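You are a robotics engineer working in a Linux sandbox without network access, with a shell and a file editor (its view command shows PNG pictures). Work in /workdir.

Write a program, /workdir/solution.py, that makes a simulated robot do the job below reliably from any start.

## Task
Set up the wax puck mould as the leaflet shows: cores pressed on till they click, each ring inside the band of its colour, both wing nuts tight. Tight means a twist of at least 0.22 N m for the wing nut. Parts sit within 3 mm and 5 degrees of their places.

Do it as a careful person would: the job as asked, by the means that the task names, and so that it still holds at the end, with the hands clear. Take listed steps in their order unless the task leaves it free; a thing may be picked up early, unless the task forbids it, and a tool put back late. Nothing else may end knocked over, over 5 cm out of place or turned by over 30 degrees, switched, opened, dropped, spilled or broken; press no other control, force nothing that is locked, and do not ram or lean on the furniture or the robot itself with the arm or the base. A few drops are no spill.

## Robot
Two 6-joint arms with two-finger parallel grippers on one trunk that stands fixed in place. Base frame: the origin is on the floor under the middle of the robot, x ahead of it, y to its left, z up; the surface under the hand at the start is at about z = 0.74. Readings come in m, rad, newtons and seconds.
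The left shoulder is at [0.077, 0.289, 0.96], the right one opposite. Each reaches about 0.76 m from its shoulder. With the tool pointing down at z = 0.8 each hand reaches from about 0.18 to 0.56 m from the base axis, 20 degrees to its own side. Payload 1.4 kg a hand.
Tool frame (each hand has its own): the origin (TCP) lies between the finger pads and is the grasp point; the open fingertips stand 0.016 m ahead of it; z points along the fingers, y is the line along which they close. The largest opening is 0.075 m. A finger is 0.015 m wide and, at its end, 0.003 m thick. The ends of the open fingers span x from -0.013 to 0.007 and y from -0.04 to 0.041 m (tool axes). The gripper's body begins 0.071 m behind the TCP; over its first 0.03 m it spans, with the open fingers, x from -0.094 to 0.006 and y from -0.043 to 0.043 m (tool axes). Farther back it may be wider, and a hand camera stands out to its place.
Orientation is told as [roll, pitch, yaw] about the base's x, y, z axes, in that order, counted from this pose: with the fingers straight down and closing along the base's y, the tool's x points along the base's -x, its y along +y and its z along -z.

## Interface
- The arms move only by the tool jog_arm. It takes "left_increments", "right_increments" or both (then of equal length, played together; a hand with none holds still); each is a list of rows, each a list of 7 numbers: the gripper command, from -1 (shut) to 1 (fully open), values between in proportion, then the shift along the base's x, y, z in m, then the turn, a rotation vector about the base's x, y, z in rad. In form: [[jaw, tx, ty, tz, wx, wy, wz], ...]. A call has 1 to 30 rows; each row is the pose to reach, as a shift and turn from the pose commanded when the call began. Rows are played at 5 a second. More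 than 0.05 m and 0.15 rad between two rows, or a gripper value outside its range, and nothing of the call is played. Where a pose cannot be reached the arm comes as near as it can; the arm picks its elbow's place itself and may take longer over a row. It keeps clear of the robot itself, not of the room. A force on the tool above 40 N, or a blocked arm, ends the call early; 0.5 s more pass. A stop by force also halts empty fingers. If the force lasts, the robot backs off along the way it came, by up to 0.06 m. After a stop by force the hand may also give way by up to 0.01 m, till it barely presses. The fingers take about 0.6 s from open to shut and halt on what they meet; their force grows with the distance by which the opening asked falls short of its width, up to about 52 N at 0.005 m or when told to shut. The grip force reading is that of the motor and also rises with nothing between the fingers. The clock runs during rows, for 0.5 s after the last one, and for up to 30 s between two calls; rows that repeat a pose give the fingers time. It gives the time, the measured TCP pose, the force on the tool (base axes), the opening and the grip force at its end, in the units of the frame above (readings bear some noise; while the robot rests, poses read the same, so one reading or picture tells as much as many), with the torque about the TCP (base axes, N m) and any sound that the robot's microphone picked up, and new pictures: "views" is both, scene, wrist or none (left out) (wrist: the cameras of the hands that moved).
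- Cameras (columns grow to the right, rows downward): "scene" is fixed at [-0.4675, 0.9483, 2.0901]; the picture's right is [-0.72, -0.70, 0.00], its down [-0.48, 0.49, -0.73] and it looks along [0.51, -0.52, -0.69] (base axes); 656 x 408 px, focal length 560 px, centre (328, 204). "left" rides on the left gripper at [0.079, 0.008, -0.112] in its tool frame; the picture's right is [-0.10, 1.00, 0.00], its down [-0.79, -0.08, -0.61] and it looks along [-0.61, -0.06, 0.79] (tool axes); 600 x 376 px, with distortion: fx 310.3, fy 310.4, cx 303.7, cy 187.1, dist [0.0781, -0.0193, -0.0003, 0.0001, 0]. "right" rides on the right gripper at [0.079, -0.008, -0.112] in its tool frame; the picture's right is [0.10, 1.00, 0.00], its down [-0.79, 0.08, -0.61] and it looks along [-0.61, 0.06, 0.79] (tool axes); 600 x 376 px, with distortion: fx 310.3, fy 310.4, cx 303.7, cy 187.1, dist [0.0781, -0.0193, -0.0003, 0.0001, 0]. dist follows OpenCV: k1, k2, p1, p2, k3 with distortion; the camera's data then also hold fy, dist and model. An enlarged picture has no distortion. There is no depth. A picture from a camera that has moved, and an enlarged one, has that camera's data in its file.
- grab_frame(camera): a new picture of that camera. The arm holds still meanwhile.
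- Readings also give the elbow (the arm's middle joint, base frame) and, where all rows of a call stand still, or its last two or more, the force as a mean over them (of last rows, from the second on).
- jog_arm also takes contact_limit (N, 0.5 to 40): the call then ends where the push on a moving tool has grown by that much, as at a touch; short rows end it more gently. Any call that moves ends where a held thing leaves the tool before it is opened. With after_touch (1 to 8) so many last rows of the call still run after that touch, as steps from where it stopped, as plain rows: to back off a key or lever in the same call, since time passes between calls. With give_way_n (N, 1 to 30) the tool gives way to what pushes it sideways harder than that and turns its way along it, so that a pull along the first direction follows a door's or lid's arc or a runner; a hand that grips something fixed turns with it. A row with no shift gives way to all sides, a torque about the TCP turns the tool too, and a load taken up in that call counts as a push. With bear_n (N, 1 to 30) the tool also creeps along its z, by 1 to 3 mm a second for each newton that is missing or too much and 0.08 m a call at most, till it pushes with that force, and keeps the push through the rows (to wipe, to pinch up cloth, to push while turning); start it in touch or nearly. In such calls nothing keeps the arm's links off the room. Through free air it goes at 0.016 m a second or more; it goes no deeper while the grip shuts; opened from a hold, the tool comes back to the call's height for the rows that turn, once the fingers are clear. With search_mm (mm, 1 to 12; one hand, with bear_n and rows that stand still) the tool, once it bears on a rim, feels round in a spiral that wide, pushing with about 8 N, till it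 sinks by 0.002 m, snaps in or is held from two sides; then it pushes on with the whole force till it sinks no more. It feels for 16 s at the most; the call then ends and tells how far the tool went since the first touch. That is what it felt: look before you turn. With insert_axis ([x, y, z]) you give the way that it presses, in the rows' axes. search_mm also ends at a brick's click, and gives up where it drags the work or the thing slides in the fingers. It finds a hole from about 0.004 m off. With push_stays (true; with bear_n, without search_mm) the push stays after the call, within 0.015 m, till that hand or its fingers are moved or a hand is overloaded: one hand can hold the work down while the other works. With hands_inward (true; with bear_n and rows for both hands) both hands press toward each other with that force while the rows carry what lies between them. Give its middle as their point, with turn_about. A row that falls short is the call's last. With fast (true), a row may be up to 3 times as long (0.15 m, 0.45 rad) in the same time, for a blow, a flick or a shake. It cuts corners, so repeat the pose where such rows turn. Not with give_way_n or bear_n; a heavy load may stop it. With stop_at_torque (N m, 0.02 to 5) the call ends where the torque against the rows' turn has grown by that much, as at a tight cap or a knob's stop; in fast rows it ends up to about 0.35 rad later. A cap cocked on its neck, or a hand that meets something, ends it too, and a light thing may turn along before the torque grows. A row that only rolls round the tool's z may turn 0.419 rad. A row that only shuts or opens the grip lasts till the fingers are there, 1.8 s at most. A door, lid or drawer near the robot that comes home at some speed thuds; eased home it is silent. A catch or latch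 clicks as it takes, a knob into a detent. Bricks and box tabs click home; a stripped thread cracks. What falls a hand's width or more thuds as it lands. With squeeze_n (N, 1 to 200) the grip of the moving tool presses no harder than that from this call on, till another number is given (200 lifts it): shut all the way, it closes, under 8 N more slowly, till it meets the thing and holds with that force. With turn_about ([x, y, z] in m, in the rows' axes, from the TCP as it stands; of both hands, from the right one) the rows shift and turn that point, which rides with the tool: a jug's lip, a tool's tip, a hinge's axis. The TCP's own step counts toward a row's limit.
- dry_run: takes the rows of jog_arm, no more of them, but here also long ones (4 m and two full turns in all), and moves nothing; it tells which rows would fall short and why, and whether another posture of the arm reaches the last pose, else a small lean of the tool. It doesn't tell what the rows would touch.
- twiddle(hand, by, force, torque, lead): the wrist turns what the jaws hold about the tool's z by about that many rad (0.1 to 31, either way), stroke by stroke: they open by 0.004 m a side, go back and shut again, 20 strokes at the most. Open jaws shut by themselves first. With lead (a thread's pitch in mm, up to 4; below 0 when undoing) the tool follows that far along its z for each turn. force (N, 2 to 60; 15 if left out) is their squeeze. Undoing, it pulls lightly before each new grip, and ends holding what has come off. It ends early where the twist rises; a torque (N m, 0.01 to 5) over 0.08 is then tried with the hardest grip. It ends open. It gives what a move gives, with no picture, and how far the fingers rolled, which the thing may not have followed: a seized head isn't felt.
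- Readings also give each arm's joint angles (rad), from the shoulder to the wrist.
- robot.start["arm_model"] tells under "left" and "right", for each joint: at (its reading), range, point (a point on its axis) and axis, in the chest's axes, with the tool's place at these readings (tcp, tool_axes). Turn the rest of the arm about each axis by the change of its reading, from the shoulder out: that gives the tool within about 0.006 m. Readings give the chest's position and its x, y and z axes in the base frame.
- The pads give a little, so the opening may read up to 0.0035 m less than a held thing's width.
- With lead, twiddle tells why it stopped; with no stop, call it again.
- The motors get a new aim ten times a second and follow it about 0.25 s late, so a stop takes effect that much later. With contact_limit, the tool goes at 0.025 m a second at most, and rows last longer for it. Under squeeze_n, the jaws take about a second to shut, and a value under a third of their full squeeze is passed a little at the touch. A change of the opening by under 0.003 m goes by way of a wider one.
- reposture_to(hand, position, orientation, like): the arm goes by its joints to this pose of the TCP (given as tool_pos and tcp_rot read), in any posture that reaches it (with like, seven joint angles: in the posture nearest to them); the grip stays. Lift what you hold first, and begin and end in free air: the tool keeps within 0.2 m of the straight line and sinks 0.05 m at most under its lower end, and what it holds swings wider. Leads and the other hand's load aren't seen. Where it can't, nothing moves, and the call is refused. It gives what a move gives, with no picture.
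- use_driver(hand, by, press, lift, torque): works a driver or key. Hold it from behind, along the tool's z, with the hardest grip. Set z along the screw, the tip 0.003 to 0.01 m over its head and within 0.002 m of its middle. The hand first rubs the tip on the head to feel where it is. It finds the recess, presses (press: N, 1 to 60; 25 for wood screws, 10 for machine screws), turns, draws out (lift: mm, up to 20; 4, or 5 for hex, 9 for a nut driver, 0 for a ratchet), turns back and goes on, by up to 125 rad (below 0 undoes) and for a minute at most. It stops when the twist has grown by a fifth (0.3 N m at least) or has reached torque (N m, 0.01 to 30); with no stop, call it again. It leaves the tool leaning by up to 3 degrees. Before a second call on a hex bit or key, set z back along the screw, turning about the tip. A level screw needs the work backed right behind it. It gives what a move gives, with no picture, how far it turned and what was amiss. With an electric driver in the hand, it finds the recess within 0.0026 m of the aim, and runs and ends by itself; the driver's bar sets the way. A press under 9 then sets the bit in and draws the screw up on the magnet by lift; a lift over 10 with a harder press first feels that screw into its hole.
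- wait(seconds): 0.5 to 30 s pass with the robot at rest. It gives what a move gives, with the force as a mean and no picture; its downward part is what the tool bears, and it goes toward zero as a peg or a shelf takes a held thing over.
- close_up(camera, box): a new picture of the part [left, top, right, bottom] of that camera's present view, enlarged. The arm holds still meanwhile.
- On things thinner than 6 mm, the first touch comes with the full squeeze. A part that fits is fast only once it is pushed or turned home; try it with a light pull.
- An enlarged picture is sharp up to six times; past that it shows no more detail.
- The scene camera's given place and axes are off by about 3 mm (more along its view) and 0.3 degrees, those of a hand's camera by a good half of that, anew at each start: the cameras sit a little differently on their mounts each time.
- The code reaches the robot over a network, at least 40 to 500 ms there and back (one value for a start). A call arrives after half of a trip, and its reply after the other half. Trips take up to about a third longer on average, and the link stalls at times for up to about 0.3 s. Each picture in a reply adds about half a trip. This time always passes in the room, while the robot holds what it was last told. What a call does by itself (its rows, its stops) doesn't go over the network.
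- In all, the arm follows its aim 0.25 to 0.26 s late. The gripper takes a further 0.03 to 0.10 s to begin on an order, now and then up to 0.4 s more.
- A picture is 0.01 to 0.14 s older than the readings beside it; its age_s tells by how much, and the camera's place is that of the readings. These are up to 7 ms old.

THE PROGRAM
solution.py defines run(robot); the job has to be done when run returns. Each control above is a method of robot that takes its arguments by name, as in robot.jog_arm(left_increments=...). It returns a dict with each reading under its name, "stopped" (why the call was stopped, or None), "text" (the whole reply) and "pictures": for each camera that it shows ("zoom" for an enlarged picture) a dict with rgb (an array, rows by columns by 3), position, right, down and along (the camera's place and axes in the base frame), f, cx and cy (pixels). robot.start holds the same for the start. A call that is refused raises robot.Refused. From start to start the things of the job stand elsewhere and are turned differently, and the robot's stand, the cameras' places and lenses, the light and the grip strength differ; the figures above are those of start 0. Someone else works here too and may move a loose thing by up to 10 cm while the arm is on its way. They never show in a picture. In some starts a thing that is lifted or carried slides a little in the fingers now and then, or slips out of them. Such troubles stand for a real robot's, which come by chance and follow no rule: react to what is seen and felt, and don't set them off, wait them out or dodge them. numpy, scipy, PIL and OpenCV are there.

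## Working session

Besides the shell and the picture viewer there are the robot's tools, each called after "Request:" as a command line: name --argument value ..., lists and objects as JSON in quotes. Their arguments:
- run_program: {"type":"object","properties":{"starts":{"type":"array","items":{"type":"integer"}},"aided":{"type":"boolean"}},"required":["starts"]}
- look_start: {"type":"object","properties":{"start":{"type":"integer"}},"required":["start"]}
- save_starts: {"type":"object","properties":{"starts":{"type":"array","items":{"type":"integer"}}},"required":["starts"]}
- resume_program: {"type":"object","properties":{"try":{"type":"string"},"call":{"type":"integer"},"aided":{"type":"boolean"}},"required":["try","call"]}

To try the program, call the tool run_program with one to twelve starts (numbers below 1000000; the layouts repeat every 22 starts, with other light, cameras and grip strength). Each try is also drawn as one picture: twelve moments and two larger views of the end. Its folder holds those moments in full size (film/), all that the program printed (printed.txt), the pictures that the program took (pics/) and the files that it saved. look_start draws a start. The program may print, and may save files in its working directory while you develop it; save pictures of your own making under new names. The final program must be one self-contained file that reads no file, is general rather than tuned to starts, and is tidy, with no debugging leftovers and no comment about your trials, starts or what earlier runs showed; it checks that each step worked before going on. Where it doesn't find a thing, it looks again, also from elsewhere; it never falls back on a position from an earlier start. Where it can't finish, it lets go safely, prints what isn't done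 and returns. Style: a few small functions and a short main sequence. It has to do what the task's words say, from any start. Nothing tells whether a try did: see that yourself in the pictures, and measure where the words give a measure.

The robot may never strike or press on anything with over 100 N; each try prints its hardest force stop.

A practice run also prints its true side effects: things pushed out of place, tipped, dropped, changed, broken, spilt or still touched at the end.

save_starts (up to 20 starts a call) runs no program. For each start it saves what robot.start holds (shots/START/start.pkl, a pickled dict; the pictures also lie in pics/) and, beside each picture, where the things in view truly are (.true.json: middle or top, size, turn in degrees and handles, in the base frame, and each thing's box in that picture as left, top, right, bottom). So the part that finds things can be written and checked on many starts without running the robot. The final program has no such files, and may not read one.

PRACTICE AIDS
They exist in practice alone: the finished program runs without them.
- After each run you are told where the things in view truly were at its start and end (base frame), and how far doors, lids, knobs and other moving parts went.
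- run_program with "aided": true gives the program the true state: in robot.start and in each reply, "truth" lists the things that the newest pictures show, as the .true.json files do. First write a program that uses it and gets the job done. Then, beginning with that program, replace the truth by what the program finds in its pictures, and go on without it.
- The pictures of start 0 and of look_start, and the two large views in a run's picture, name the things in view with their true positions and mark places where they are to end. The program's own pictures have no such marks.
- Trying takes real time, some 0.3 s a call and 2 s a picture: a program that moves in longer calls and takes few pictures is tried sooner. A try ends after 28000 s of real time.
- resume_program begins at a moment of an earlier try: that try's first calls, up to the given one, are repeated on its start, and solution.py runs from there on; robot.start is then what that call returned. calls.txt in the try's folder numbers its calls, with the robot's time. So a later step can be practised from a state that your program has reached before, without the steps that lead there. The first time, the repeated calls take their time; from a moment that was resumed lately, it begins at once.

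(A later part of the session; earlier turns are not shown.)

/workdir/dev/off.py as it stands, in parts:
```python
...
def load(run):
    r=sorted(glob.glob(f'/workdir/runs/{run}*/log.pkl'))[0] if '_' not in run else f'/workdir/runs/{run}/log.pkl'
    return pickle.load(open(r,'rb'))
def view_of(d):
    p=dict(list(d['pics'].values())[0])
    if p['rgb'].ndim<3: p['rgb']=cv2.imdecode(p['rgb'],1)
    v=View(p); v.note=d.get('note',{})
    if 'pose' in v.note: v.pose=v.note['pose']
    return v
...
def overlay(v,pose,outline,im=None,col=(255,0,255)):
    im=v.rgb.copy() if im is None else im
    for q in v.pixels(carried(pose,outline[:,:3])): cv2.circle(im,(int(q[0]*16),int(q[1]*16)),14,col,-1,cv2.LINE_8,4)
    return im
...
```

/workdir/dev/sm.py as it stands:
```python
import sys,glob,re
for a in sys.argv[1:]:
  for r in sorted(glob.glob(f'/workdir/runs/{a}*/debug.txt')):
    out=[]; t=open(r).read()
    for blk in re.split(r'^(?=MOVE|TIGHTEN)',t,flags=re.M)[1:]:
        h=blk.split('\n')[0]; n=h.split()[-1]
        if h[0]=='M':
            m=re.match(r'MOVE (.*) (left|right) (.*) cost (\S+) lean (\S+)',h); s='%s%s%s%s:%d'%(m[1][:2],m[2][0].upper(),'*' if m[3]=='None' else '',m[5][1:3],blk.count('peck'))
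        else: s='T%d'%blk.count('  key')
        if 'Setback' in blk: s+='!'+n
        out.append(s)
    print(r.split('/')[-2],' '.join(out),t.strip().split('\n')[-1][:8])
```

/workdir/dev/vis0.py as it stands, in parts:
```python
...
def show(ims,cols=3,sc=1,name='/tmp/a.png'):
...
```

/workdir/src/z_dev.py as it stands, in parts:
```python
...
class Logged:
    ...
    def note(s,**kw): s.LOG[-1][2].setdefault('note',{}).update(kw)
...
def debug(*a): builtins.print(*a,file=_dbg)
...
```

Request:
run_program --starts '[22,27,32,33,35,36,37,39,40,42]' --aided true

```text
start 22: the program ran to its end; ended at 1852 s after 773 calls; force stops 0; side effects: none; picture: runs/033_start22/film.png
truly, at the start (base frame, m): mould base middle [0.476, -0.057, 0.773], turned -91.0 degrees; stamp disc middle [0.458, 0.327, 0.762], turned -92.0 degrees; mould ring middle [0.605, 0.344, 0.755], turned 31.0 degrees; stamp disc middle [0.455, 0.261, 0.762], turned -92.0 degrees; mould ring middle [0.269, 0.225, 0.755], turned -76.0 degrees; stamp disc middle [0.452, 0.195, 0.762], turned -92.0 degrees; mould ring middle [0.54, 0.436, 0.755], turned 166.0 degrees; stamp disc middle [0.45, 0.129, 0.762], turned -92.0 degrees; mould ring middle [0.65, 0.049, 0.755], turned -89.0 degrees; clamp plate middle [0.634, -0.339, 0.756], turned 97.0 degrees; thick washer middle [0.502, -0.22, 0.742], turned -83.0 degrees; mould core middle [0.408, -0.289, 0.76], turned -150.0 degrees; mould core middle [0.446, -0.414, 0.76], turned -94.0 degrees; mould core middle [0.634, -0.104, 0.76], turned 15.0 degrees; mould core middle [0.674, -0.124, 0.76], turned 113.0 degrees; wing nut middle [0.325, -0.061, 0.75], turned 6.0 degrees
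truly, at the end (base frame, m): mould base middle [0.476, -0.057, 0.773], turned -91.0 degrees; stamp disc middle [0.437, -0.015, 0.758], turned -141.0 degrees; mould ring middle [0.436, -0.015, 0.769], turned -7.0 degrees; stamp disc middle [0.517, -0.017, 0.758], turned -53.0 degrees; mould ring middle [0.516, -0.017, 0.769], turned -106.0 degrees; stamp disc middle [0.435, -0.097, 0.758], turned -121.0 degrees; mould ring middle [0.435, -0.096, 0.769], turned 106.0 degrees; stamp disc middle [0.515, -0.099, 0.758], turned -108.0 degrees; mould ring middle [0.516, -0.099, 0.769], turned -93.0 degrees; clamp plate middle [0.476, -0.057, 0.801], turned 88.0 degrees; thick washer middle [0.479, 0.041, 0.792], turned 6.0 degrees; thick washer middle [0.475, -0.155, 0.792], turned -132.0 degrees; mould core middle [0.436, -0.097, 0.783], turned -127.0 degrees; mould core middle [0.437, -0.015, 0.783], turned -41.0 degrees; mould core middle [0.516, -0.099, 0.783], turned 7.0 degrees; mould core middle [0.517, -0.017, 0.783], turned 94.0 degrees
#197 Setback: the core does not click
#773 The mould is set up.

start 27: the program ran to its end; ended at 1779 s after 753 calls; force stops 0; side effects: none; picture: runs/033_start27/film.png
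truly, at the start (base frame, m): mould base middle [0.545, 0.0, 0.773], turned -90.0 degrees; stamp disc middle [0.508, 0.398, 0.762], turned -80.0 degrees; mould ring middle [0.675, 0.292, 0.755], turned 28.0 degrees; stamp disc middle [0.52, 0.333, 0.762], turned -80.0 degrees; mould ring middle [0.694, 0.028, 0.755], turned 116.0 degrees; stamp disc middle [0.532, 0.268, 0.762], turned -80.0 degrees; mould ring middle [0.389, -0.025, 0.755], turned 59.0 degrees; stamp disc middle [0.544, 0.203, 0.762], turned -80.0 degrees; mould ring middle [0.372, 0.207, 0.755], turned 135.0 degrees; clamp plate middle [0.682, -0.293, 0.756], turned -92.0 degrees; thick washer middle [0.307, -0.035, 0.742], turned -172.0 degrees; thick washer middle [0.244, -0.169, 0.742], turned 151.0 degrees; mould core middle [0.517, -0.413, 0.76], turned 31.0 degrees; mould core middle [0.334, -0.248, 0.76], turned -14.0 degrees; mould core middle [0.564, -0.436, 0.76], turned 93.0 degrees; mould core middle [0.495, -0.29, 0.76], turned -48.0 degrees
truly, at the end (base frame, m): mould base middle [0.545, 0.0, 0.773], turned -90.0 degrees; stamp disc middle [0.584, -0.041, 0.758], turned -66.0 degrees; mould ring middle [0.584, -0.041, 0.769], turned -5.0 degrees; stamp disc middle [0.584, 0.041, 0.758], turned -61.0 degrees; mould ring middle [0.504, -0.041, 0.769], turned 168.0 degrees; stamp disc middle [0.504, -0.041, 0.758], turned -69.0 degrees; mould ring middle [0.584, 0.041, 0.769], turned 75.0 degrees; stamp disc middle [0.504, 0.041, 0.758], turned -103.0 degrees; mould ring middle [0.504, 0.041, 0.769], turned 124.0 degrees; clamp plate middle [0.544, 0.0, 0.801], turned -90.0 degrees; thick washer middle [0.545, -0.099, 0.792], turned -173.0 degrees; thick washer middle [0.546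, 0.098, 0.792], turned -10.0 degrees; mould core middle [0.585, -0.041, 0.783], turned 73.0 degrees; mould core middle [0.585, 0.041, 0.783], turned 15.0 degrees; mould core middle [0.505, 0.041, 0.783], turned 147.0 degrees; mould core middle [0.505, -0.041, 0.783], turned -18.0 degrees
#458 Setback: the wing nut is not where it was
#753 The mould is set up.

start 32: the program ran to its end; ended at 1239 s after 590 calls; force stops 0; side effects: none; picture: runs/033_start32/film.png
truly, at the start (base frame, m): mould base middle [0.434, -0.129, 0.773], turned 172.0 degrees; stamp disc middle [0.409, 0.235, 0.762], turned -111.0 degrees; mould ring middle [0.446, 0.375, 0.755], turned -153.0 degrees; stamp disc middle [0.385, 0.174, 0.762], turned -111.0 degrees; mould ring middle [0.524, 0.272, 0.755], turned 14.0 degrees; stamp disc middle [0.361, 0.112, 0.762], turned -111.0 degrees; mould ring middle [0.669, -0.086, 0.755], turned -30.0 degrees; stamp disc middle [0.337, 0.051, 0.762], turned -111.0 degrees; mould ring middle [0.653, 0.176, 0.755], turned 108.0 degrees; clamp plate middle [0.602, -0.348, 0.756], turned -90.0 degrees; thick washer middle [0.595, -0.076, 0.742], turned -129.0 degrees; thick washer middle [0.341, -0.308, 0.742], turned -68.0 degrees; mould core middle [0.587, -0.131, 0.76], turned -7.0 degrees; mould core middle [0.381, -0.278, 0.76], turned -155.0 degrees; mould core middle [0.565, -0.536, 0.76], turned -124.0 degrees; mould core middle [0.412, -0.401, 0.76], turned 24.0 degrees
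truly, at the end (base frame, m): mould base middle [0.434, -0.129, 0.773], turned 172.0 degrees; stamp disc middle [0.399, -0.084, 0.758], turned 104.0 degrees; mould ring middle [0.387, -0.162, 0.769], turned 140.0 degrees; stamp disc middle [0.48, -0.095, 0.758], turned -136.0 degrees; mould ring middle [0.398, -0.083, 0.769], turned -43.0 degrees; stamp disc middle [0.469, -0.175, 0.758], turned -153.0 degrees; mould ring middle [0.468, -0.175, 0.769], turned -57.0 degrees; stamp disc middle [0.388, -0.163, 0.758], turned -160.0 degrees; mould ring middle [0.48, -0.095, 0.769], turned 74.0 degrees; clamp plate middle [0.433, -0.13, 0.801], turned -8.0 degrees; thick washer middle [0.595, -0.076, 0.742], turned -129.0 degrees; thick washer middle [0.341, -0.308, 0.742], turned -68.0 degrees; mould core middle [0.48, -0.095, 0.783], turned 18.0 degrees; mould core middle [0.388, -0.163, 0.783], turned -132.0 degrees; mould core middle [0.469, -0.175, 0.783], turned -78.0 degrees; mould core middle [0.399, -0.084, 0.783], turned 74.0 degrees
#390 Setback: the washer is not where it was
#425 Setback: the washer is not where it was
#458 Setback: the washer is not where it was
#492 Setback: the washer is not where it was
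#525 Setback: the washer is not where it was
#556 Setback: the washer is not where it was
#589 Setback: the washer is not where it was
#589 Not done: 2 x washer not fitted, 2 x wing nut not fitted, 2 x wing nut not tight

start 33: the program crashed; ended at 2424 s after 1276 calls; force stops 0; side effects: mould nut is still touched; picture: runs/033_start33/film.png
truly, at the start (base frame, m): mould base middle [0.653, -0.055, 0.773], turned 97.0 degrees; stamp disc middle [0.52, 0.322, 0.762], turned -94.0 degrees; mould ring middle [0.384, 0.223, 0.755], turned -82.0 degrees; stamp disc middle [0.515, 0.257, 0.762], turned -94.0 degrees; mould ring middle [0.327, -0.026, 0.755], turned -67.0 degrees; stamp disc middle [0.51, 0.191, 0.762], turned -94.0 degrees; mould ring middle [0.708, 0.216, 0.755], turned -20.0 degrees; stamp disc middle [0.505, 0.125, 0.762], turned -94.0 degrees; mould ring middle [0.385, 0.403, 0.755], turned 80.0 degrees; clamp plate middle [0.672, -0.334, 0.756], turned -103.0 degrees; thick washer middle [0.409, -0.245, 0.742], turned 142.0 degrees; thick washer middle [0.521, -0.015, 0.742], turned -23.0 degrees; mould core middle [0.322, -0.311, 0.76], turned 97.0 degrees; mould core middle [0.504, 0.06, 0.76], turned 4.0 degrees; mould core middle [0.441, -0.044, 0.76], turned -148.0 degrees; mould core middle [0.4, -0.062, 0.76], turned 121.0 degrees
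truly, at the end (base frame, m): mould base middle [0.653, -0.055, 0.773], turned 97.0 degrees; mould ring middle [0.697, -0.091, 0.769], turned -150.0 degrees; stamp disc middle [0.618, -0.101, 0.758], turned -176.0 degrees; mould ring middle [0.618, -0.101, 0.769], turned -93.0 degrees; mould ring middle [0.687, -0.009, 0.769], turned -7.0 degrees; mould ring middle [0.608, -0.019, 0.769], turned 34.0 degrees; clamp plate middle [0.652, -0.056, 0.801], turned -83.0 degrees; thick washer middle [0.666, -0.152, 0.793], turned 148.0 degrees; thick washer middle [0.642, 0.042, 0.792], turned -60.0 degrees; mould core middle [0.618, -0.101, 0.783], turned 165.0 degrees; mould core middle [0.698, -0.091, 0.783], turned -42.0 degrees; mould core middle [0.609, -0.019, 0.783], turned -158.0 degrees; mould core middle [0.688, -0.009, 0.783], turned 111.0 degrees; wing nut middle [0.641, 0.042, 0.805], turned -99.0 degrees; wing nut middle [0.665, -0.152, 0.811], turned -82.0 degrees; leaflet middle [0.89, -0.042, 0.873], turned -92.0 degrees
in row 2 (left hand): the held thing left the tool; the commanded pose is now the measured one
#624 Setback: the fingers do not get round the nut
#768 Setback: stopped in row 2 (right hand): the held thing left the tool; the commanded pose is now the measured one
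#873 Setback: stopped in row 2 (right hand): the held thing left the tool; the commanded pose is now the measured one
#963 Setback: stopped in row 2 (right hand): the held thing left the tool; the commanded pose is now the measured one
#1043 Setback: stopped in row 2 (right hand): the held thing left the tool; the commanded pose is now the measured one
#1166 Setback: stopped in row 2 (right hand): the held thing left the tool; the commanded pose is now the measured one
#1240 Setback: stopped in row 2 (right hand): the held thing left the tool; the commanded pose is now the measured one
Traceback (most recent call last):
  File "solution.py", line 1339, in run
    try: (globals().get('go') or _run)(ROBOT)
         ~~~~~~~~~~~~~~~~~~~~~~~~~~~~~^^^^^^^
  File "solution.py", line 1286, in run
    tighten(bench, at)
    ~~~~~~~^^^^^^^^^^^
  File "solution.py", line 1332, in g
    def g(bench,*a): ROBOT.note(state=pickle.dumps(state_of(bench))); return f(bench,*a)
                                                                             ~^^^^^^^^^^
  File "solution.py", line 1259, in tighten
    nut, tight = stroke(arm, nut, floor[2, 3])
                 ~~~~~~^^^^^^^^^^^^^^^^^^^^^^^
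  File "solution.py", line 1238, in stroke
    tight = wind(arm, nut, floor) and nut[2, 3] - floor < .004
            ~~~~^^^^^^^^^^^^^^^^^
  File "solution.py", line 1210, in wind
    arm.play(arm.way(arm.joints_to(keys)[0], .03), True, stop_at_torque=.4)
    ~~~~~~~~^^^^^^^^^^^^^^^^^^^^^^^^^^^^^^^^^^^^^^^^^^^^^^^^^^^^^^^^^^^^^^^
  File "solution.py", line 616, in play
    self.reply = self.robot.jog_arm(**{f"{self.name}_increments": [[jaw, *row] for row in rows]}, **options)
                 ~~~~~~~~~~~~~~~~~~^^^^^^^^^^^^^^^^^^^^^^^^^^^^^^^^^^^^^^^^^^^^^^^^^^^^^^^^^^^^^^^^^^^^^^^^^
  File "solution.py", line 1313, in f
    if time.time()-T0>LIMIT*60 or len(s.LOG)>1600: raise RuntimeError('dev guard')
                                                   ^^^^^^^^^^^^^^^^^^^^^^^^^^^^^^^
RuntimeError: dev guard

start 35: the program ran to its end; ended at 1630 s after 798 calls; force stops 0; side effects: none; picture: runs/033_start35/film.png
truly, at the start (base frame, m): mould base middle [0.494, -0.034, 0.773], turned -87.0 degrees; stamp disc middle [0.435, 0.358, 0.762], turned -94.0 degrees; mould ring middle [0.524, 0.346, 0.755], turned -165.0 degrees; stamp disc middle [0.431, 0.292, 0.762], turned -94.0 degrees; mould ring middle [0.653, 0.366, 0.755], turned 90.0 degrees; stamp disc middle [0.427, 0.227, 0.762], turned -94.0 degrees; mould ring middle [0.624, 0.256, 0.755], turned -146.0 degrees; stamp disc middle [0.423, 0.161, 0.762], turned -94.0 degrees; mould ring middle [0.397, 0.48, 0.755], turned 145.0 degrees; clamp plate middle [0.566, -0.305, 0.756], turned 90.0 degrees; thick washer middle [0.619, -0.05, 0.742], turned 65.0 degrees; thick washer middle [0.296, -0.253, 0.742], turned -46.0 degrees; mould core middle [0.419, -0.452, 0.76],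 turned 175.0 degrees; mould core middle [0.405, -0.302, 0.76], turned -43.0 degrees; mould core middle [0.518, -0.505, 0.76], turned 108.0 degrees; mould core middle [0.424, -0.373, 0.76], turned 20.0 degrees
truly, at the end (base frame, m): mould base middle [0.494, -0.034, 0.773], turned -87.0 degrees; stamp disc middle [0.531, 0.009, 0.758], turned -136.0 degrees; mould ring middle [0.535, -0.073, 0.769], turned 150.0 degrees; stamp disc middle [0.455, -0.077, 0.758], turned 167.0 degrees; mould ring middle [0.531, 0.009, 0.769], turned 52.0 degrees; stamp disc middle [0.451, 0.005, 0.758], turned 145.0 degrees; mould ring middle [0.455, -0.076, 0.769], turned 177.0 degrees; mould ring middle [0.452, 0.005, 0.769], turned 99.0 degrees; clamp plate middle [0.493, -0.034, 0.801], turned 92.0 degrees; thick washer middle [0.49, 0.064, 0.792], turned 52.0 degrees; thick washer middle [0.497, -0.132, 0.792], turned -84.0 degrees; mould core middle [0.536, -0.074, 0.783], turned -135.0 degrees; mould core middle [0.452, 0.005, 0.783], turned 2.0 degrees; mould core middle [0.532, 0.008, 0.783], turned 170.0 degrees; mould core middle [0.456, -0.077, 0.783], turned 63.0 degrees; wing nut middle [0.489, 0.063, 0.805], turned 159.0 degrees
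#798 The mould is set up.

start 36: the program ran to its end; ended at 1497 s after 820 calls; force stops 0; side effects: none; picture: runs/033_start36/film.png
truly, at the start (base frame, m): mould base middle [0.506, 0.05, 0.773], turned -99.0 degrees; stamp disc middle [0.406, 0.452, 0.762], turned -99.0 degrees; mould ring middle [0.65, 0.479, 0.755], turned 47.0 degrees; stamp disc middle [0.397, 0.387, 0.762], turned -99.0 degrees; mould ring middle [0.542, 0.595, 0.755], turned -18.0 degrees; stamp disc middle [0.387, 0.322, 0.762], turned -99.0 degrees; mould ring middle [0.527, 0.263, 0.755], turned -111.0 degrees; stamp disc middle [0.377, 0.256, 0.762], turned -99.0 degrees; mould ring middle [0.67, 0.061, 0.755], turned -19.0 degrees; clamp plate middle [0.589, -0.268, 0.756], turned -86.0 degrees; thick washer middle [0.343, 0.053, 0.742], turned 116.0 degrees; thick washer middle [0.441, -0.185, 0.742], turned 140.0 degrees; mould core middle [0.566, -0.107, 0.76], turned 51.0 degrees; mould core middle [0.395, -0.132, 0.76], turned 105.0 degrees; mould core middle [0.473, -0.119, 0.76], turned 129.0 degrees; mould core middle [0.388, -0.019, 0.76], turned 96.0 degrees
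truly, at the end (base frame, m): mould base middle [0.506, 0.05, 0.773], turned -99.0 degrees; mould ring middle [0.551, 0.083, 0.769], turned -71.0 degrees; mould ring middle [0.459, 0.016, 0.769], turned -153.0 degrees; mould ring middle [0.472, 0.097, 0.769], turned -32.0 degrees; clamp plate middle [0.505, 0.05, 0.801], turned -100.0 degrees; thick washer middle [0.521, 0.146, 0.792], turned 130.0 degrees; thick washer middle [0.489, -0.048, 0.792], turned 152.0 degrees; mould core middle [0.538, 0.003, 0.783], turned 60.0 degrees; mould core middle [0.552, 0.083, 0.783], turned 133.0 degrees; mould core middle [0.459, 0.016, 0.783], turned 150.0 degrees; mould core middle [0.473, 0.097, 0.783], turned 72.0 degrees; wing nut middle [0.555, 0.249, 0.748], turned 33.0 degrees; stamp board middle [0.392, 0.354, 0.749], turned -99.0 degrees
#109 Setback: stopped in row 2 (left hand): the held thing left the tool; the commanded pose is now the measured one
#364 Setback: no loose teal ring is in sight
#541 Setback: stopped in row 13 (left hand): the held thing left the tool; the commanded pose is now the measured one
#578 Setback: the wing nut is not in the hand
#606 Setback: a part or its place is out of reach
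#660 Setback: a part or its place is out of reach
#687 Setback: a part or its place is out of reach
#713 Setback: a part or its place is out of reach
#739 Setback: a part or its place is out of reach
#767 Setback: a part or its place is out of reach
#794 Setback: no loose wing nut is in sight
#820 Setback: a part or its place is out of reach
#820 Not done: 1 x wing nut not fitted, 2 x wing nut not tight

start 37: the program ran to its end; ended at 1490 s after 677 calls; force stops 0; side effects: none; picture: runs/033_start37/film.png
truly, at the start (base frame, m): mould base middle [0.539, 0.002, 0.773], turned 105.0 degrees; stamp disc middle [0.449, 0.394, 0.762], turned -90.0 degrees; mould ring middle [0.265, 0.199, 0.755], turned 127.0 degrees; stamp disc middle [0.449, 0.328, 0.762], turned -90.0 degrees; mould ring middle [0.657, 0.324, 0.755], turned -21.0 degrees; stamp disc middle [0.449, 0.262, 0.762], turned -90.0 degrees; mould ring middle [0.611, 0.433, 0.755], turned 25.0 degrees; stamp disc middle [0.449, 0.196, 0.762], turned -90.0 degrees; mould ring middle [0.326, 0.081, 0.755], turned 43.0 degrees; clamp plate middle [0.59, -0.265, 0.756], turned -90.0 degrees; thick washer middle [0.45, -0.426, 0.742], turned 53.0 degrees; thick washer middle [0.366, -0.128, 0.742], turned -12.0 degrees; mould core middle [0.251, 0.114, 0.76], turned 75.0 degrees; mould core middle [0.338, 0.004, 0.76], turned -122.0 degrees; mould core middle [0.316, -0.124, 0.76], turned 95.0 degrees; mould core middle [0.392, -0.068, 0.76], turned -12.0 degrees
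truly, at the end (base frame, m): mould base middle [0.539, 0.002, 0.773], turned 105.0 degrees; stamp disc middle [0.511, -0.048, 0.758], turned -138.0 degrees; mould ring middle [0.588, -0.027, 0.769], turned 85.0 degrees; stamp disc middle [0.588, -0.027, 0.758], turned 179.0 degrees; mould ring middle [0.511, -0.048, 0.769], turned -75.0 degrees; stamp disc middle [0.489, 0.031, 0.758], turned 69.0 degrees; mould ring middle [0.566, 0.051, 0.769], turned -11.0 degrees; stamp disc middle [0.566, 0.052, 0.758], turned -67.0 degrees; mould ring middle [0.489, 0.031, 0.769], turned 71.0 degrees; clamp plate middle [0.534, 0.003, 0.813], turned -77.0 degrees; thick washer middle [0.462, -0.424, 0.742], turned 57.0 degrees; thick washer middle [0.366, -0.128, 0.742], turned -12.0 degrees; mould core middle [0.511, -0.048, 0.783], turned 24.0 degrees; mould core middle [0.49, 0.031, 0.783], turned -111.0 degrees; mould core middle [0.567, 0.052, 0.783], turned 129.0 degrees; mould core middle [0.588, -0.027, 0.783], turned -19.0 degrees
#107 Setback: stopped in row 17 (left hand): the held thing left the tool; the commanded pose is now the measured one
#359 Setback: the teal ring is not where it was
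#475 Setback: stopped in row 8 (right hand): the held thing left the tool; the commanded pose is now the measured one
#528 Setback: the washer is not where it was
#557 Setback: the washer is not where it was
#586 Setback: the washer is not where it was
#615 Setback: the washer is not where it was
#647 Setback: the washer is not where it was
#676 Setback: a part or its place is out of reach
#676 Not done: 2 x washer not fitted, 2 x wing nut not fitted, 2 x wing nut not tight

start 39: the program ran to its end; ended at 1507 s after 807 calls; force stops 0; side effects: none; picture: runs/033_start39/film.png
truly, at the start (base frame, m): mould base middle [0.437, 0.199, 0.773], turned 11.0 degrees; stamp disc middle [0.369, 0.587, 0.762], turned -76.0 degrees; mould ring middle [0.57, 0.657, 0.755], turned -23.0 degrees; stamp disc middle [0.385, 0.523, 0.762], turned -76.0 degrees; mould ring middle [0.671, 0.406, 0.755], turned -93.0 degrees; stamp disc middle [0.401, 0.459, 0.762], turned -76.0 degrees; mould ring middle [0.575, 0.474, 0.755], turned -151.0 degrees; stamp disc middle [0.418, 0.395, 0.762], turned -76.0 degrees; mould ring middle [0.545, 0.381, 0.755], turned -161.0 degrees; clamp plate middle [0.581, -0.06, 0.756], turned -91.0 degrees; thick washer middle [0.632, 0.24, 0.742], turned 2.0 degrees; thick washer middle [0.541, -0.216, 0.742], turned -96.0 degrees; mould core middle [0.409, -0.086, 0.76], turned 24.0 degrees; mould core middle [0.693, -0.085, 0.76], turned -78.0 degrees; mould core middle [0.397, 0.031, 0.76], turned 19.0 degrees; mould core middle [0.405, -0.19, 0.76], turned 116.0 degrees
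truly, at the end (base frame, m): mould base middle [0.437, 0.199, 0.773], turned 11.0 degrees; stamp disc middle [0.485, 0.168, 0.758], turned 159.0 degrees; stamp disc middle [0.389, 0.23, 0.758], turned -59.0 degrees; stamp disc middle [0.469, 0.246, 0.758], turned -53.0 degrees; mould ring middle [0.484, 0.168, 0.769], turned 156.0 degrees; stamp disc middle [0.404, 0.152, 0.758], turned -25.0 degrees; clamp plate middle [0.437, 0.198, 0.801], turned 11.0 degrees; thick washer middle [0.533, 0.219, 0.792], turned 119.0 degrees; mould core middle [0.47, 0.246, 0.783], turned 69.0 degrees; mould core middle [0.485, 0.167, 0.783], turned -47.0 degrees; mould core middle [0.389, 0.23, 0.783], turned 46.0 degrees; mould core middle [0.405, 0.152, 0.783], turned 157.0 degrees; wing nut middle [0.533, 0.218, 0.805], turned -166.0 degrees; stamp board middle [0.393, 0.491, 0.749], turned -76.0 degrees
#66 Setback: stopped in row 7 (left hand): the held thing left the tool; the commanded pose is now the measured one
#151 Setback: the disc is not in the hand
#807 The mould is set up.

start 40: the program ran to its end; ended at 1447 s after 772 calls; force stops 0; side effects: none; picture: runs/033_start40/film.png
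truly, at the start (base frame, m): mould base middle [0.495, 0.1, 0.773], turned -90.0 degrees; stamp disc middle [0.448, 0.509, 0.762], turned -88.0 degrees; mould ring middle [0.572, 0.312, 0.755], turned -125.0 degrees; stamp disc middle [0.45, 0.443, 0.762], turned -88.0 degrees; mould ring middle [0.355, 0.343, 0.755], turned -179.0 degrees; stamp disc middle [0.453, 0.378, 0.762], turned -88.0 degrees; mould ring middle [0.61, 0.401, 0.755], turned -102.0 degrees; stamp disc middle [0.455, 0.312, 0.762], turned -88.0 degrees; mould ring middle [0.651, 0.192, 0.755], turned -149.0 degrees; clamp plate middle [0.603, -0.155, 0.756], turned -86.0 degrees; thick washer middle [0.432, -0.14, 0.742], turned 146.0 degrees; thick washer middle [0.364, 0.157, 0.742], turned 49.0 degrees; mould core middle [0.341, -0.309, 0.76], turned 31.0 degrees; mould core middle [0.483, -0.079, 0.76], turned -29.0 degrees; mould core middle [0.371, -0.091, 0.76], turned -83.0 degrees; mould core middle [0.367, -0.267, 0.76], turned -144.0 degrees
truly, at the end (base frame, m): mould base middle [0.495, 0.1, 0.773], turned -90.0 degrees; stamp disc middle [0.535, 0.059, 0.758], turned 21.0 degrees; mould ring middle [0.454, 0.141, 0.769], turned -155.0 degrees; stamp disc middle [0.454, 0.059, 0.758], turned -155.0 degrees; mould ring middle [0.454, 0.059, 0.769], turned 143.0 degrees; stamp disc middle [0.534, 0.141, 0.758], turned -173.0 degrees; mould ring middle [0.534, 0.141, 0.769], turned -148.0 degrees; stamp disc middle [0.454, 0.141, 0.758], turned -170.0 degrees; mould ring middle [0.534, 0.059, 0.769], turned -161.0 degrees; clamp plate middle [0.494, 0.099, 0.801], turned -90.0 degrees; thick washer middle [0.494, 0.001, 0.792], turned 127.0 degrees; thick washer middle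 [0.496, 0.198, 0.792], turned 18.0 degrees; mould core middle [0.455, 0.059, 0.783], turned 79.0 degrees; mould core middle [0.535, 0.059, 0.783], turned 6.0 degrees; mould core middle [0.535, 0.141, 0.783], turned -50.0 degrees; mould core middle [0.455, 0.141, 0.783], turned -63.0 degrees
#67 Setback: stopped in row 21 (left hand): the held thing left the tool; the commanded pose is now the measured one
#110 Setback: stopped in row 7 (left hand): the held thing left the tool; the commanded pose is now the measured one
#772 The mould is set up.

start 42: the program ran to its end; ended at 1130 s after 527 calls; force stops 0; side effects: none; picture: runs/033_start42/film.png
truly, at the start (base frame, m): mould base middle [0.429, -0.114, 0.773], turned 7.0 degrees; stamp disc middle [0.443, 0.272, 0.762], turned -88.0 degrees; mould ring middle [0.23, 0.003, 0.755], turned 82.0 degrees; stamp disc middle [0.445, 0.206, 0.762], turned -88.0 degrees; mould ring middle [0.647, 0.259, 0.755], turned 101.0 degrees; stamp disc middle [0.447, 0.14, 0.762], turned -88.0 degrees; mould ring middle [0.546, 0.294, 0.755], turned -143.0 degrees; stamp disc middle [0.449, 0.074, 0.762], turned -88.0 degrees; mould ring middle [0.577, 0.09, 0.755], turned 30.0 degrees; clamp plate middle [0.635, -0.343, 0.756], turned -86.0 degrees; thick washer middle [0.549, 0.015, 0.742], turned -33.0 degrees; thick washer middle [0.469, -0.4, 0.742], turned -40.0 degrees; mould core middle [0.462, -0.317, 0.76], turned 27.0 degrees; mould core middle [0.495, -0.439, 0.76], turned 1.0 degrees; mould core middle [0.349, -0.376, 0.76], turned -91.0 degrees; mould core middle [0.522, -0.395, 0.76], turned 49.0 degrees
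truly, at the end (base frame, m): mould base middle [0.429, -0.114, 0.773], turned 7.0 degrees; stamp disc middle [0.464, -0.068, 0.758], turned -130.0 degrees; mould ring middle [0.211, -0.055, 0.755], turned 78.0 degrees; stamp disc middle [0.383, -0.079, 0.758], turned -22.0 degrees; mould ring middle [0.647, 0.259, 0.755], turned 101.0 degrees; stamp disc middle [0.475, -0.149, 0.758], turned -132.0 degrees; mould ring middle [0.546, 0.294, 0.755], turned -143.0 degrees; stamp disc middle [0.393, -0.159, 0.758], turned -127.0 degrees; mould ring middle [0.464, -0.068, 0.769], turned 10.0 degrees; clamp plate middle [0.635, -0.343, 0.756], turned -86.0 degrees; thick washer middle [0.549, 0.015, 0.742], turned -33.0 degrees; thick washer middle [0.469, -0.4, 0.742], turned -40.0 degrees; mould core middle [0.383, -0.079, 0.783], turned 64.0 degrees; mould core middle [0.475, -0.148, 0.783], turned 44.0 degrees; mould core middle [0.393, -0.159, 0.783], turned -48.0 degrees; mould core middle [0.465, -0.069, 0.783], turned 103.0 degrees
#65 Setback: stopped in row 15 (left hand): the held thing left the tool; the commanded pose is now the measured one
#310 Setback: the orange ring is not where it was
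#344 Setback: the orange ring is not where it was
#380 Setback: the orange ring is not where it was
#413 Setback: the orange ring is not where it was
#449 Setback: the orange ring is not where it was
#492 Setback: the orange ring is not where it was
#526 Setback: the orange ring is not where it was
#526 Not done: 1 x orange ring not fitted, 2 x teal ring not fitted, 1 x clamp plate not fitted, 2 x washer not fitted, 2 x wing nut not fitted, 2 x wing nut not tight
```

```bash
cd /workdir && python3 dev/sm.py 033 && cat > dev/seg.sh <<'E'
# seg.sh run from to : debug lines between call numbers
awk -v a=$2 -v b=$3 '{ if (match($0,/#[0-9]+/)) n=substr($0,RSTART+1,RLENGTH-1)+0 } n>=a && n<=b' /workdir/runs/$1/debug.txt | sed 's/; the commanded pose is now the measured one//' | cut -c1-${4:-190}
E
sh dev/seg.sh 033_start32 383 460; echo; sh dev/seg.sh 033_start42 296 382
```

```text
033_start22 diL.4:3 diR.5:3 diL.4:1 diL.2:4 coR.7:6!#165 coR.4:1 coR.6:1 coR.2:1 coR.0:2 orL.7:6 orL.4:6 teR.4:3 teL.4:7 clR.5:1 waR.4:1 waR.0:1 wiL.3:2 wiR.0:1 T13 T13 T1 cpu 266 
033_start27 wiR*.8:0 diL.7:2 diL.5:3 diL.4:3 diL.3:1 coL.7:1 coR.5:1 coR.4:2 coR.3:2 orL.7:2 orL.3:3 teL.9:2 teL.5:1 clR.7:1 waL.4:2 waR.3:1 wiL.4:0!#455 wiL.4:2 wiR.3:1 T13 T13 T1 cpu 101 
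033_start32 diR.5:3 diL.0:1 diR.2:2 diR.0:1 coR.4:3 coR.4:1 coR.0:2 coR.0:3 orL.6:1 orL.4:3 teR.7:2 teL.2:1 clR.4:1 waR.4:0!#380 waR.4:0!#417 waR.4:0!#452 waR.4:0!#485 waR.4:0!#519 waL*.9:0 waL.5:0!#554 waL*.9:0 waL.7:0 waL*.9:0!#587 cpu 1164
033_start33 diR.9:2 diR.9:3 diL.9:1 diL.7:2 coR.9:3 coR.8:1 coR.5:1 coR.7:3 orR.9:2 orL.7:7 teL.9:1 teR.5:1 clR.7:1 waL.7:1 waR.7:1 wiL.8:2 wiR.7:1 T2!#479 T14!#522 T9 T2!#754 T7 T2!#858 T6 T1!#955 T3 T2!#1028 T10 T1!#1158 T4 T1!#1232 T1 cpu 149 
033_start35 waR*.6:0 diR.5:3 diL.4:3 diL.4:3 diL.0:2 coR.4:3 coR.3:1 coR.2:3 coR.0:1 orL.6:7 orL.2:4 teL.5:8 teL.4:8 clR.3:1 waR.0:1 waL.2:1 wiR.4:7 wiR.0:1 T13 T13 T1 cpu 78 3
033_start36 diL.4:3 diL.0:1 diL.3:0!#98 diL.3:1 diL.0:1 coR.5:1 coL.4:1 coL.1:2 coR.3:1 orL.7:3 orL.6:7 teL.2:3!#340 teL.4:11 clR.5:1 waR.2:1 waL.2:1 wiL.7:0!#517 wiL.0:0!#569 wiR.3:2 wiL.2:0!#657 wiL.2:0!#765 cpu 420 
033_start37 diL.7:2 diL.4:1!#90 diL.4:0 diL.4:3 diL.0:1 coR.6:1 coL.4:3 coR.3:3 coL.2:1 orR.5:4 orL.2:6 teL.5:0!#357 teL.8:6 teL.4:1 clR.4:1 waR.4:0!#460 waL.9:0 waL*.2:0 waL.7:0 waL.9:0 waL*.5:0 waL*.2:0 waL*.7:0 waL*.2:0 waL.7:0 waL*.2:0 waL.0:0!#525 waR*.5:0!#555 waR*.5:0!#584 waR*.5:0!#613 waR*.5:0 waL*.6:0!#644 waR*.5:0!#674 cpu 1200
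033_start39 diL.0:0!#54 diL.0:1 diL.0:1 diL.0:0!#137 diL.0:2 diL.0:3 coR*.7:0 coL.0:3 coR.7:1 coR.4:2 coL.3:3 orL.7:2 orL.2:1 teL.7:3 teL.4:7 clR.7:2 waL.4:1 waR.4:1 wiR.4:1 wiL.0:1 T13 T13 T1 cpu 369 
033_start40 diL.3:0!#54 diL.5:0!#95 diL.4:3 diL.2:1 diL.1:1 diL.0:1 coR.5:1 coL.4:1 coR.3:2 coL.2:2 orL.6:6 orL.2:2 teL.4:3 teL.1:5 clR.5:1 waR.3:1 waL.0:2 wiL.3:1 wiR.3:4 T13 T13 T1 cpu 125 
033_start42 diL.4:0!#54 diR.0:1 diR.3:1 diL.4:3 diL.0:4 coR.1:1 coR.1:1 coR.0:1 coR.0:1 orL.4:5 orR.0:0!#307 orR.0:0!#337 orR.0:0!#371 orR.0:0!#407 orR.0:0!#440 orR.0:0 orR*.9:0 orL.9:0 orR.0:0!#484 orR.0:0!#519 cpu 276 
  #390 see washer 0.03 [-1.7  1.6 -0.8  0.1  0.1  0. ]
#390 Setback: the washer is not where it was
washer [(0.59, [0.595, -0.077, 0.738]), (0.59, [0.34, -0.313, 0.735]), (0.49, [0.497, -0.009, 0.808], 0.91), (0.45, [0.319, -0.005, 0.791], 0.99), (0.45, [0.498, -0.048, 0.774], 2.15), (0.45
wing nut [(0.62, [0.257, -0.324, 0.736]), (0.61, [0.484, -0.459, 0.74])]
MOVE washer right (-0.098, 0) cost 2.7 lean 0.42 [ 0.595 -0.077  0.738] #417
  #419 see washer 0.57 [ 1.2 -2.9  4.   8.5 -0.6 -0.3]
  #425 see washer 0.00 [ 0.1 -0.1 -0.   0.2  0.2 -0. ]
#425 Setback: the washer is not where it was
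washer [(0.57, [0.341, -0.313, 0.734]), (0.57, [0.593, -0.073, 0.739]), (0.5, [0.555, 0.605, 0.75], 2.14), (0.41, [0.582, -0.097, 0.751], 2.08), (0.41, [0.436, 0.267, 0.726], 1.41), (0.4, [0
wing nut [(0.64, [0.257, -0.325, 0.737]), (0.53, [0.484, -0.461, 0.74])]
MOVE washer right (-0.098, 0) cost 2.7 lean 0.42 [ 0.593 -0.073  0.739] #452
  #454 see washer 0.49 [ 3.5 -7.4  2.8 11.1  6.6 -0.6]
  #458 see washer 0.00 [ 0.   0.2  0.1 -0.1  0.1 -0. ]
#458 Setback: the washer is not where it was
washer [(0.59, [0.341, -0.313, 0.733]), (0.54, [0.599, -0.084, 0.739]), (0.44, [0.424, 0.279, 0.796], 1.51), (0.42, [0.694, -0.093, 0.807], 2.37), (0.38, [0.697, 0.012, 0.803], 2.37), (0.37,
wing nut [(0.62, [0.485, -0.461, 0.739]), (0.6, [0.257, -0.324, 0.737])]

  #299 see orange ring 0.95 [-0.6 -0.1  0.4  1.6  1.8 -0. ]
  #300 see mould 0.70 [-0.4  0.2 -0.2  0.4  0.6 -0.5]
  peck 4 [-1.7 -0.3  0. ] [-0.9 -0.3 -8.2]
  pressed [ 1.663 -2.317  0.357 -5.52  -6.609 -2.351]
  #306 see mould 0.69 [ 1.1 -0.2  1.3 -1.5 -1.7  0.9]
  #307 see orange ring 0.87 [ 0.7  0.1  0.9 -3.4 -2.7  0.5]
  seated [-0.326  0.269 -0.313] 0.002
MOVE orange ring right (-0.041, -0.04) cost 0.2 lean 0.00 [ 0.227 -0.004  0.74 ] #307
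  #310 see orange ring 0.07 [-3.7 -5.5 -1.1 -3.5 -0.6  0. ]
#310 Setback: the orange ring is not where it was
orange ring [(0.42, [0.207, -0.063, 0.74])]
teal ring [(0.85, [0.552, 0.289, 0.743]), (0.83, [0.653, 0.252, 0.743])]
clamp plate [(0.17, [0.627, -0.359, 0.741])]
washer [(0.66, [0.549, 0.012, 0.74]), (0.59, [0.461, -0.413, 0.737])]
wing nut [(0.68, [0.37, -0.307, 0.738]), (0.63, [0.665, -0.181, 0.738])]
MOVE orange ring right (-0.041, -0.04) cost 0.2 lean 0.00 [ 0.207 -0.063  0.74 ] #337
  #339 see orange ring 0.60 [-1.5  4.   0.2  5.   0.9  4.1]
  #344 see orange ring 0.00 [ 0.4 -0.4 -0.  -0.   0.5  0. ]
#344 Setback: the orange ring is not where it was
orange ring [(0.79, [0.206, -0.063, 0.74])]
teal ring [(0.85, [0.552, 0.289, 0.743]), (0.83, [0.653, 0.252, 0.743])]
clamp plate [(0.38, [0.626, -0.359, 0.741])]
washer [(0.7, [0.55, 0.009, 0.738]), (0.59, [0.461, -0.413, 0.736])]
wing nut [(0.64, [0.664, -0.181, 0.739]), (0.64, [0.371, -0.307, 0.739])]
MOVE orange ring right (-0.041, -0.04) cost 0.3 lean 0.00 [ 0.206 -0.063  0.74 ] #371
  #373 see orange ring 0.57 [-1.1  3.4  0.3  5.2  0.4  2.3]
  #380 see orange ring 0.00 [ 0.2 -0.6 -0.1  0.3 -0.1 -0. ]
#380 Setback: the orange ring is not where it was
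orange ring [(0.8, [0.206, -0.061, 0.74])]
teal ring [(0.86, [0.552, 0.287, 0.743]), (0.84, [0.652, 0.25, 0.743])]
clamp plate [(0.64, [0.627, -0.356, 0.742])]
washer [(0.68, [0.55, 0.008, 0.738]), (0.54, [0.461, -0.411, 0.738])]
wing nut [(0.63, [0.665, -0.18, 0.739]), (0.59, [0.37, -0.306, 0.739])]
```

```bash
cd /workdir/dev && cat > pv.py <<'E'
from off import *
# pv.py cols scale run:k,k,k ...
ims=[]
for a in sys.argv[3:]:
    run,ks=a.split(':'); L=load(run)
    for k in ks.split(','):
        dots=not k.endswith('n'); k=int(k.rstrip('n'))
        v=view_of(L[k][2]); im=v.rgb
        if dots and 'fit' in v.note: im=overlay(v,v.note['fit'],v.note['outline'])
        im=im.astype(np.uint8); cv2.putText(im,run[4:]+' %d'%k,(3,14),0,.5,(255,255,0)); ims.append(im)
show(ims,int(sys.argv[1]),float(sys.argv[2]))
E
python3 pv.py 3 .7 033_start32:419,425,454 033_start42:339,344,373; sh seg.sh 033_start33 520 770 150 | grep -v "see wing" | sed -n '1,200p' | awk 'NR<14 || NR>62' | head -110
```

```text
TIGHTEN (0.098, 0) left #522
  #524 see mould 0.71 [2.  2.6 0.3 5.7 0.6 0.2]
  key 1.38 tilt 0.54 [0.3 1.2 3. ] height 6.5
  turned -1.87 -1.86 0.07
  key 1.77 tilt 0.45 [-0.2  0.   2.6] height 5.9
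  #538 stopped: stopped in row 4 (left hand): the held thing left the tool
  turned -1.87 -1.85 0.01
  key 1.78 tilt 0.45 [0.2 0.  0.1] height 5.4
  #545 stopped: stopped in row 16 (left hand): the held thing left the tool
  turned -1.87 0.41 -0.01
  turned -1.87 -1.84 0.05
  key 1.78 tilt 0.45 [0.3 0.6 3.2] height 5.4
  turned -1.87 -1.86 0.02
  turned -1.87 1.48 0.12
  turned 1.43 1.43 0.17
  turned 1.38 1.4 0.35
  turned 1.33 1.35 0.29
  turned 1.28 1.3 0.32
  turned 1.23 1.25 0.28
  turned 1.18 1.19 0.32
  turned 1.13 1.14 0.27
  turned 1.08 1.1 0.33
  turned 1.03 1.05 0.36
  turned 0.98 1.01 0.34
  turned 0.93 0.95 0.36
  turned 0.88 0.9 0.32
  turned 0.83 0.84 0.25
  turned 0.78 0.79 0.21
  #712 stopped: stopped in row 3 (left hand): the held thing left the tool
  turned 0.73 0.73 0.06
  turned -1.87 -1.87 -0.04
  key 1.76 tilt 0.44 [-0.2 -0.6  0.5] height -0.7
  #720 stopped: stopped in row 6 (left hand): the torque grew by the amount asked
  turned -1.87 1.56 0.07
  turned 1.51 1.49 0.09
  #722 stopped: stopped in row 16 (left hand): the held thing left the tool
  turned -1.87 0.07 0.01
  turned -1.87 -1.87 0.02
  key 1.76 tilt 0.44 [-0.7  0.2 -1.8] height -0.5
  #730 stopped: stopped in row 8 (left hand): the torque grew by the amount asked
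  turned -1.87 1.28 0.16
  turned 1.23 1.25 0.26
  turned 1.18 1.21 0.34
  turned 1.13 1.17 0.35
  turned 1.08 1.11 0.34
  turned 1.03 1.07 0.35
  turned 0.98 1.01 0.34
  turned 0.93 0.97 0.39
  turned 0.88 0.91 0.43
  turned 0.83 0.86 0.36
  turned 0.78 0.82 0.39
  turned 0.73 0.76 0.35
  turned 0.68 0.71 0.37
  turned 0.63 0.66 0.3
  #744 stopped: stopped in row 3 (left hand): the held thing left the tool
  turned 0.58 0.59 -0.02
  turned -1.87 -1.88 -0.01
  key 1.76 tilt 0.44 [-0.5  1.7  4.5] height -0.7
  #751 stopped: stopped in row 8 (left hand): the torque grew by the amount asked
  turned -1.87 1.19 0.14
  turned 1.14 1.15 0.39
  turned 1.09 1.12 0.47
TIGHTEN (-0.098, 0) right #754
  #757 see mould 0.68 [  0.4  -2.1   1.6 -12.8  -2.9  -0.8]
  key -0.38 tilt 0.6 [ 0.6 -0.5  0.8] height 6.7
  turned -1.87 -1.86 0.06
  key 1.73 tilt 0.46 [ 0.6 -0.4  3.4] height 5.8
  #768 stopped: stopped in row 2 (right hand): the held thing left the tool
#768 Setback: stopped in row 2 (right hand): the held thing left the tool
```

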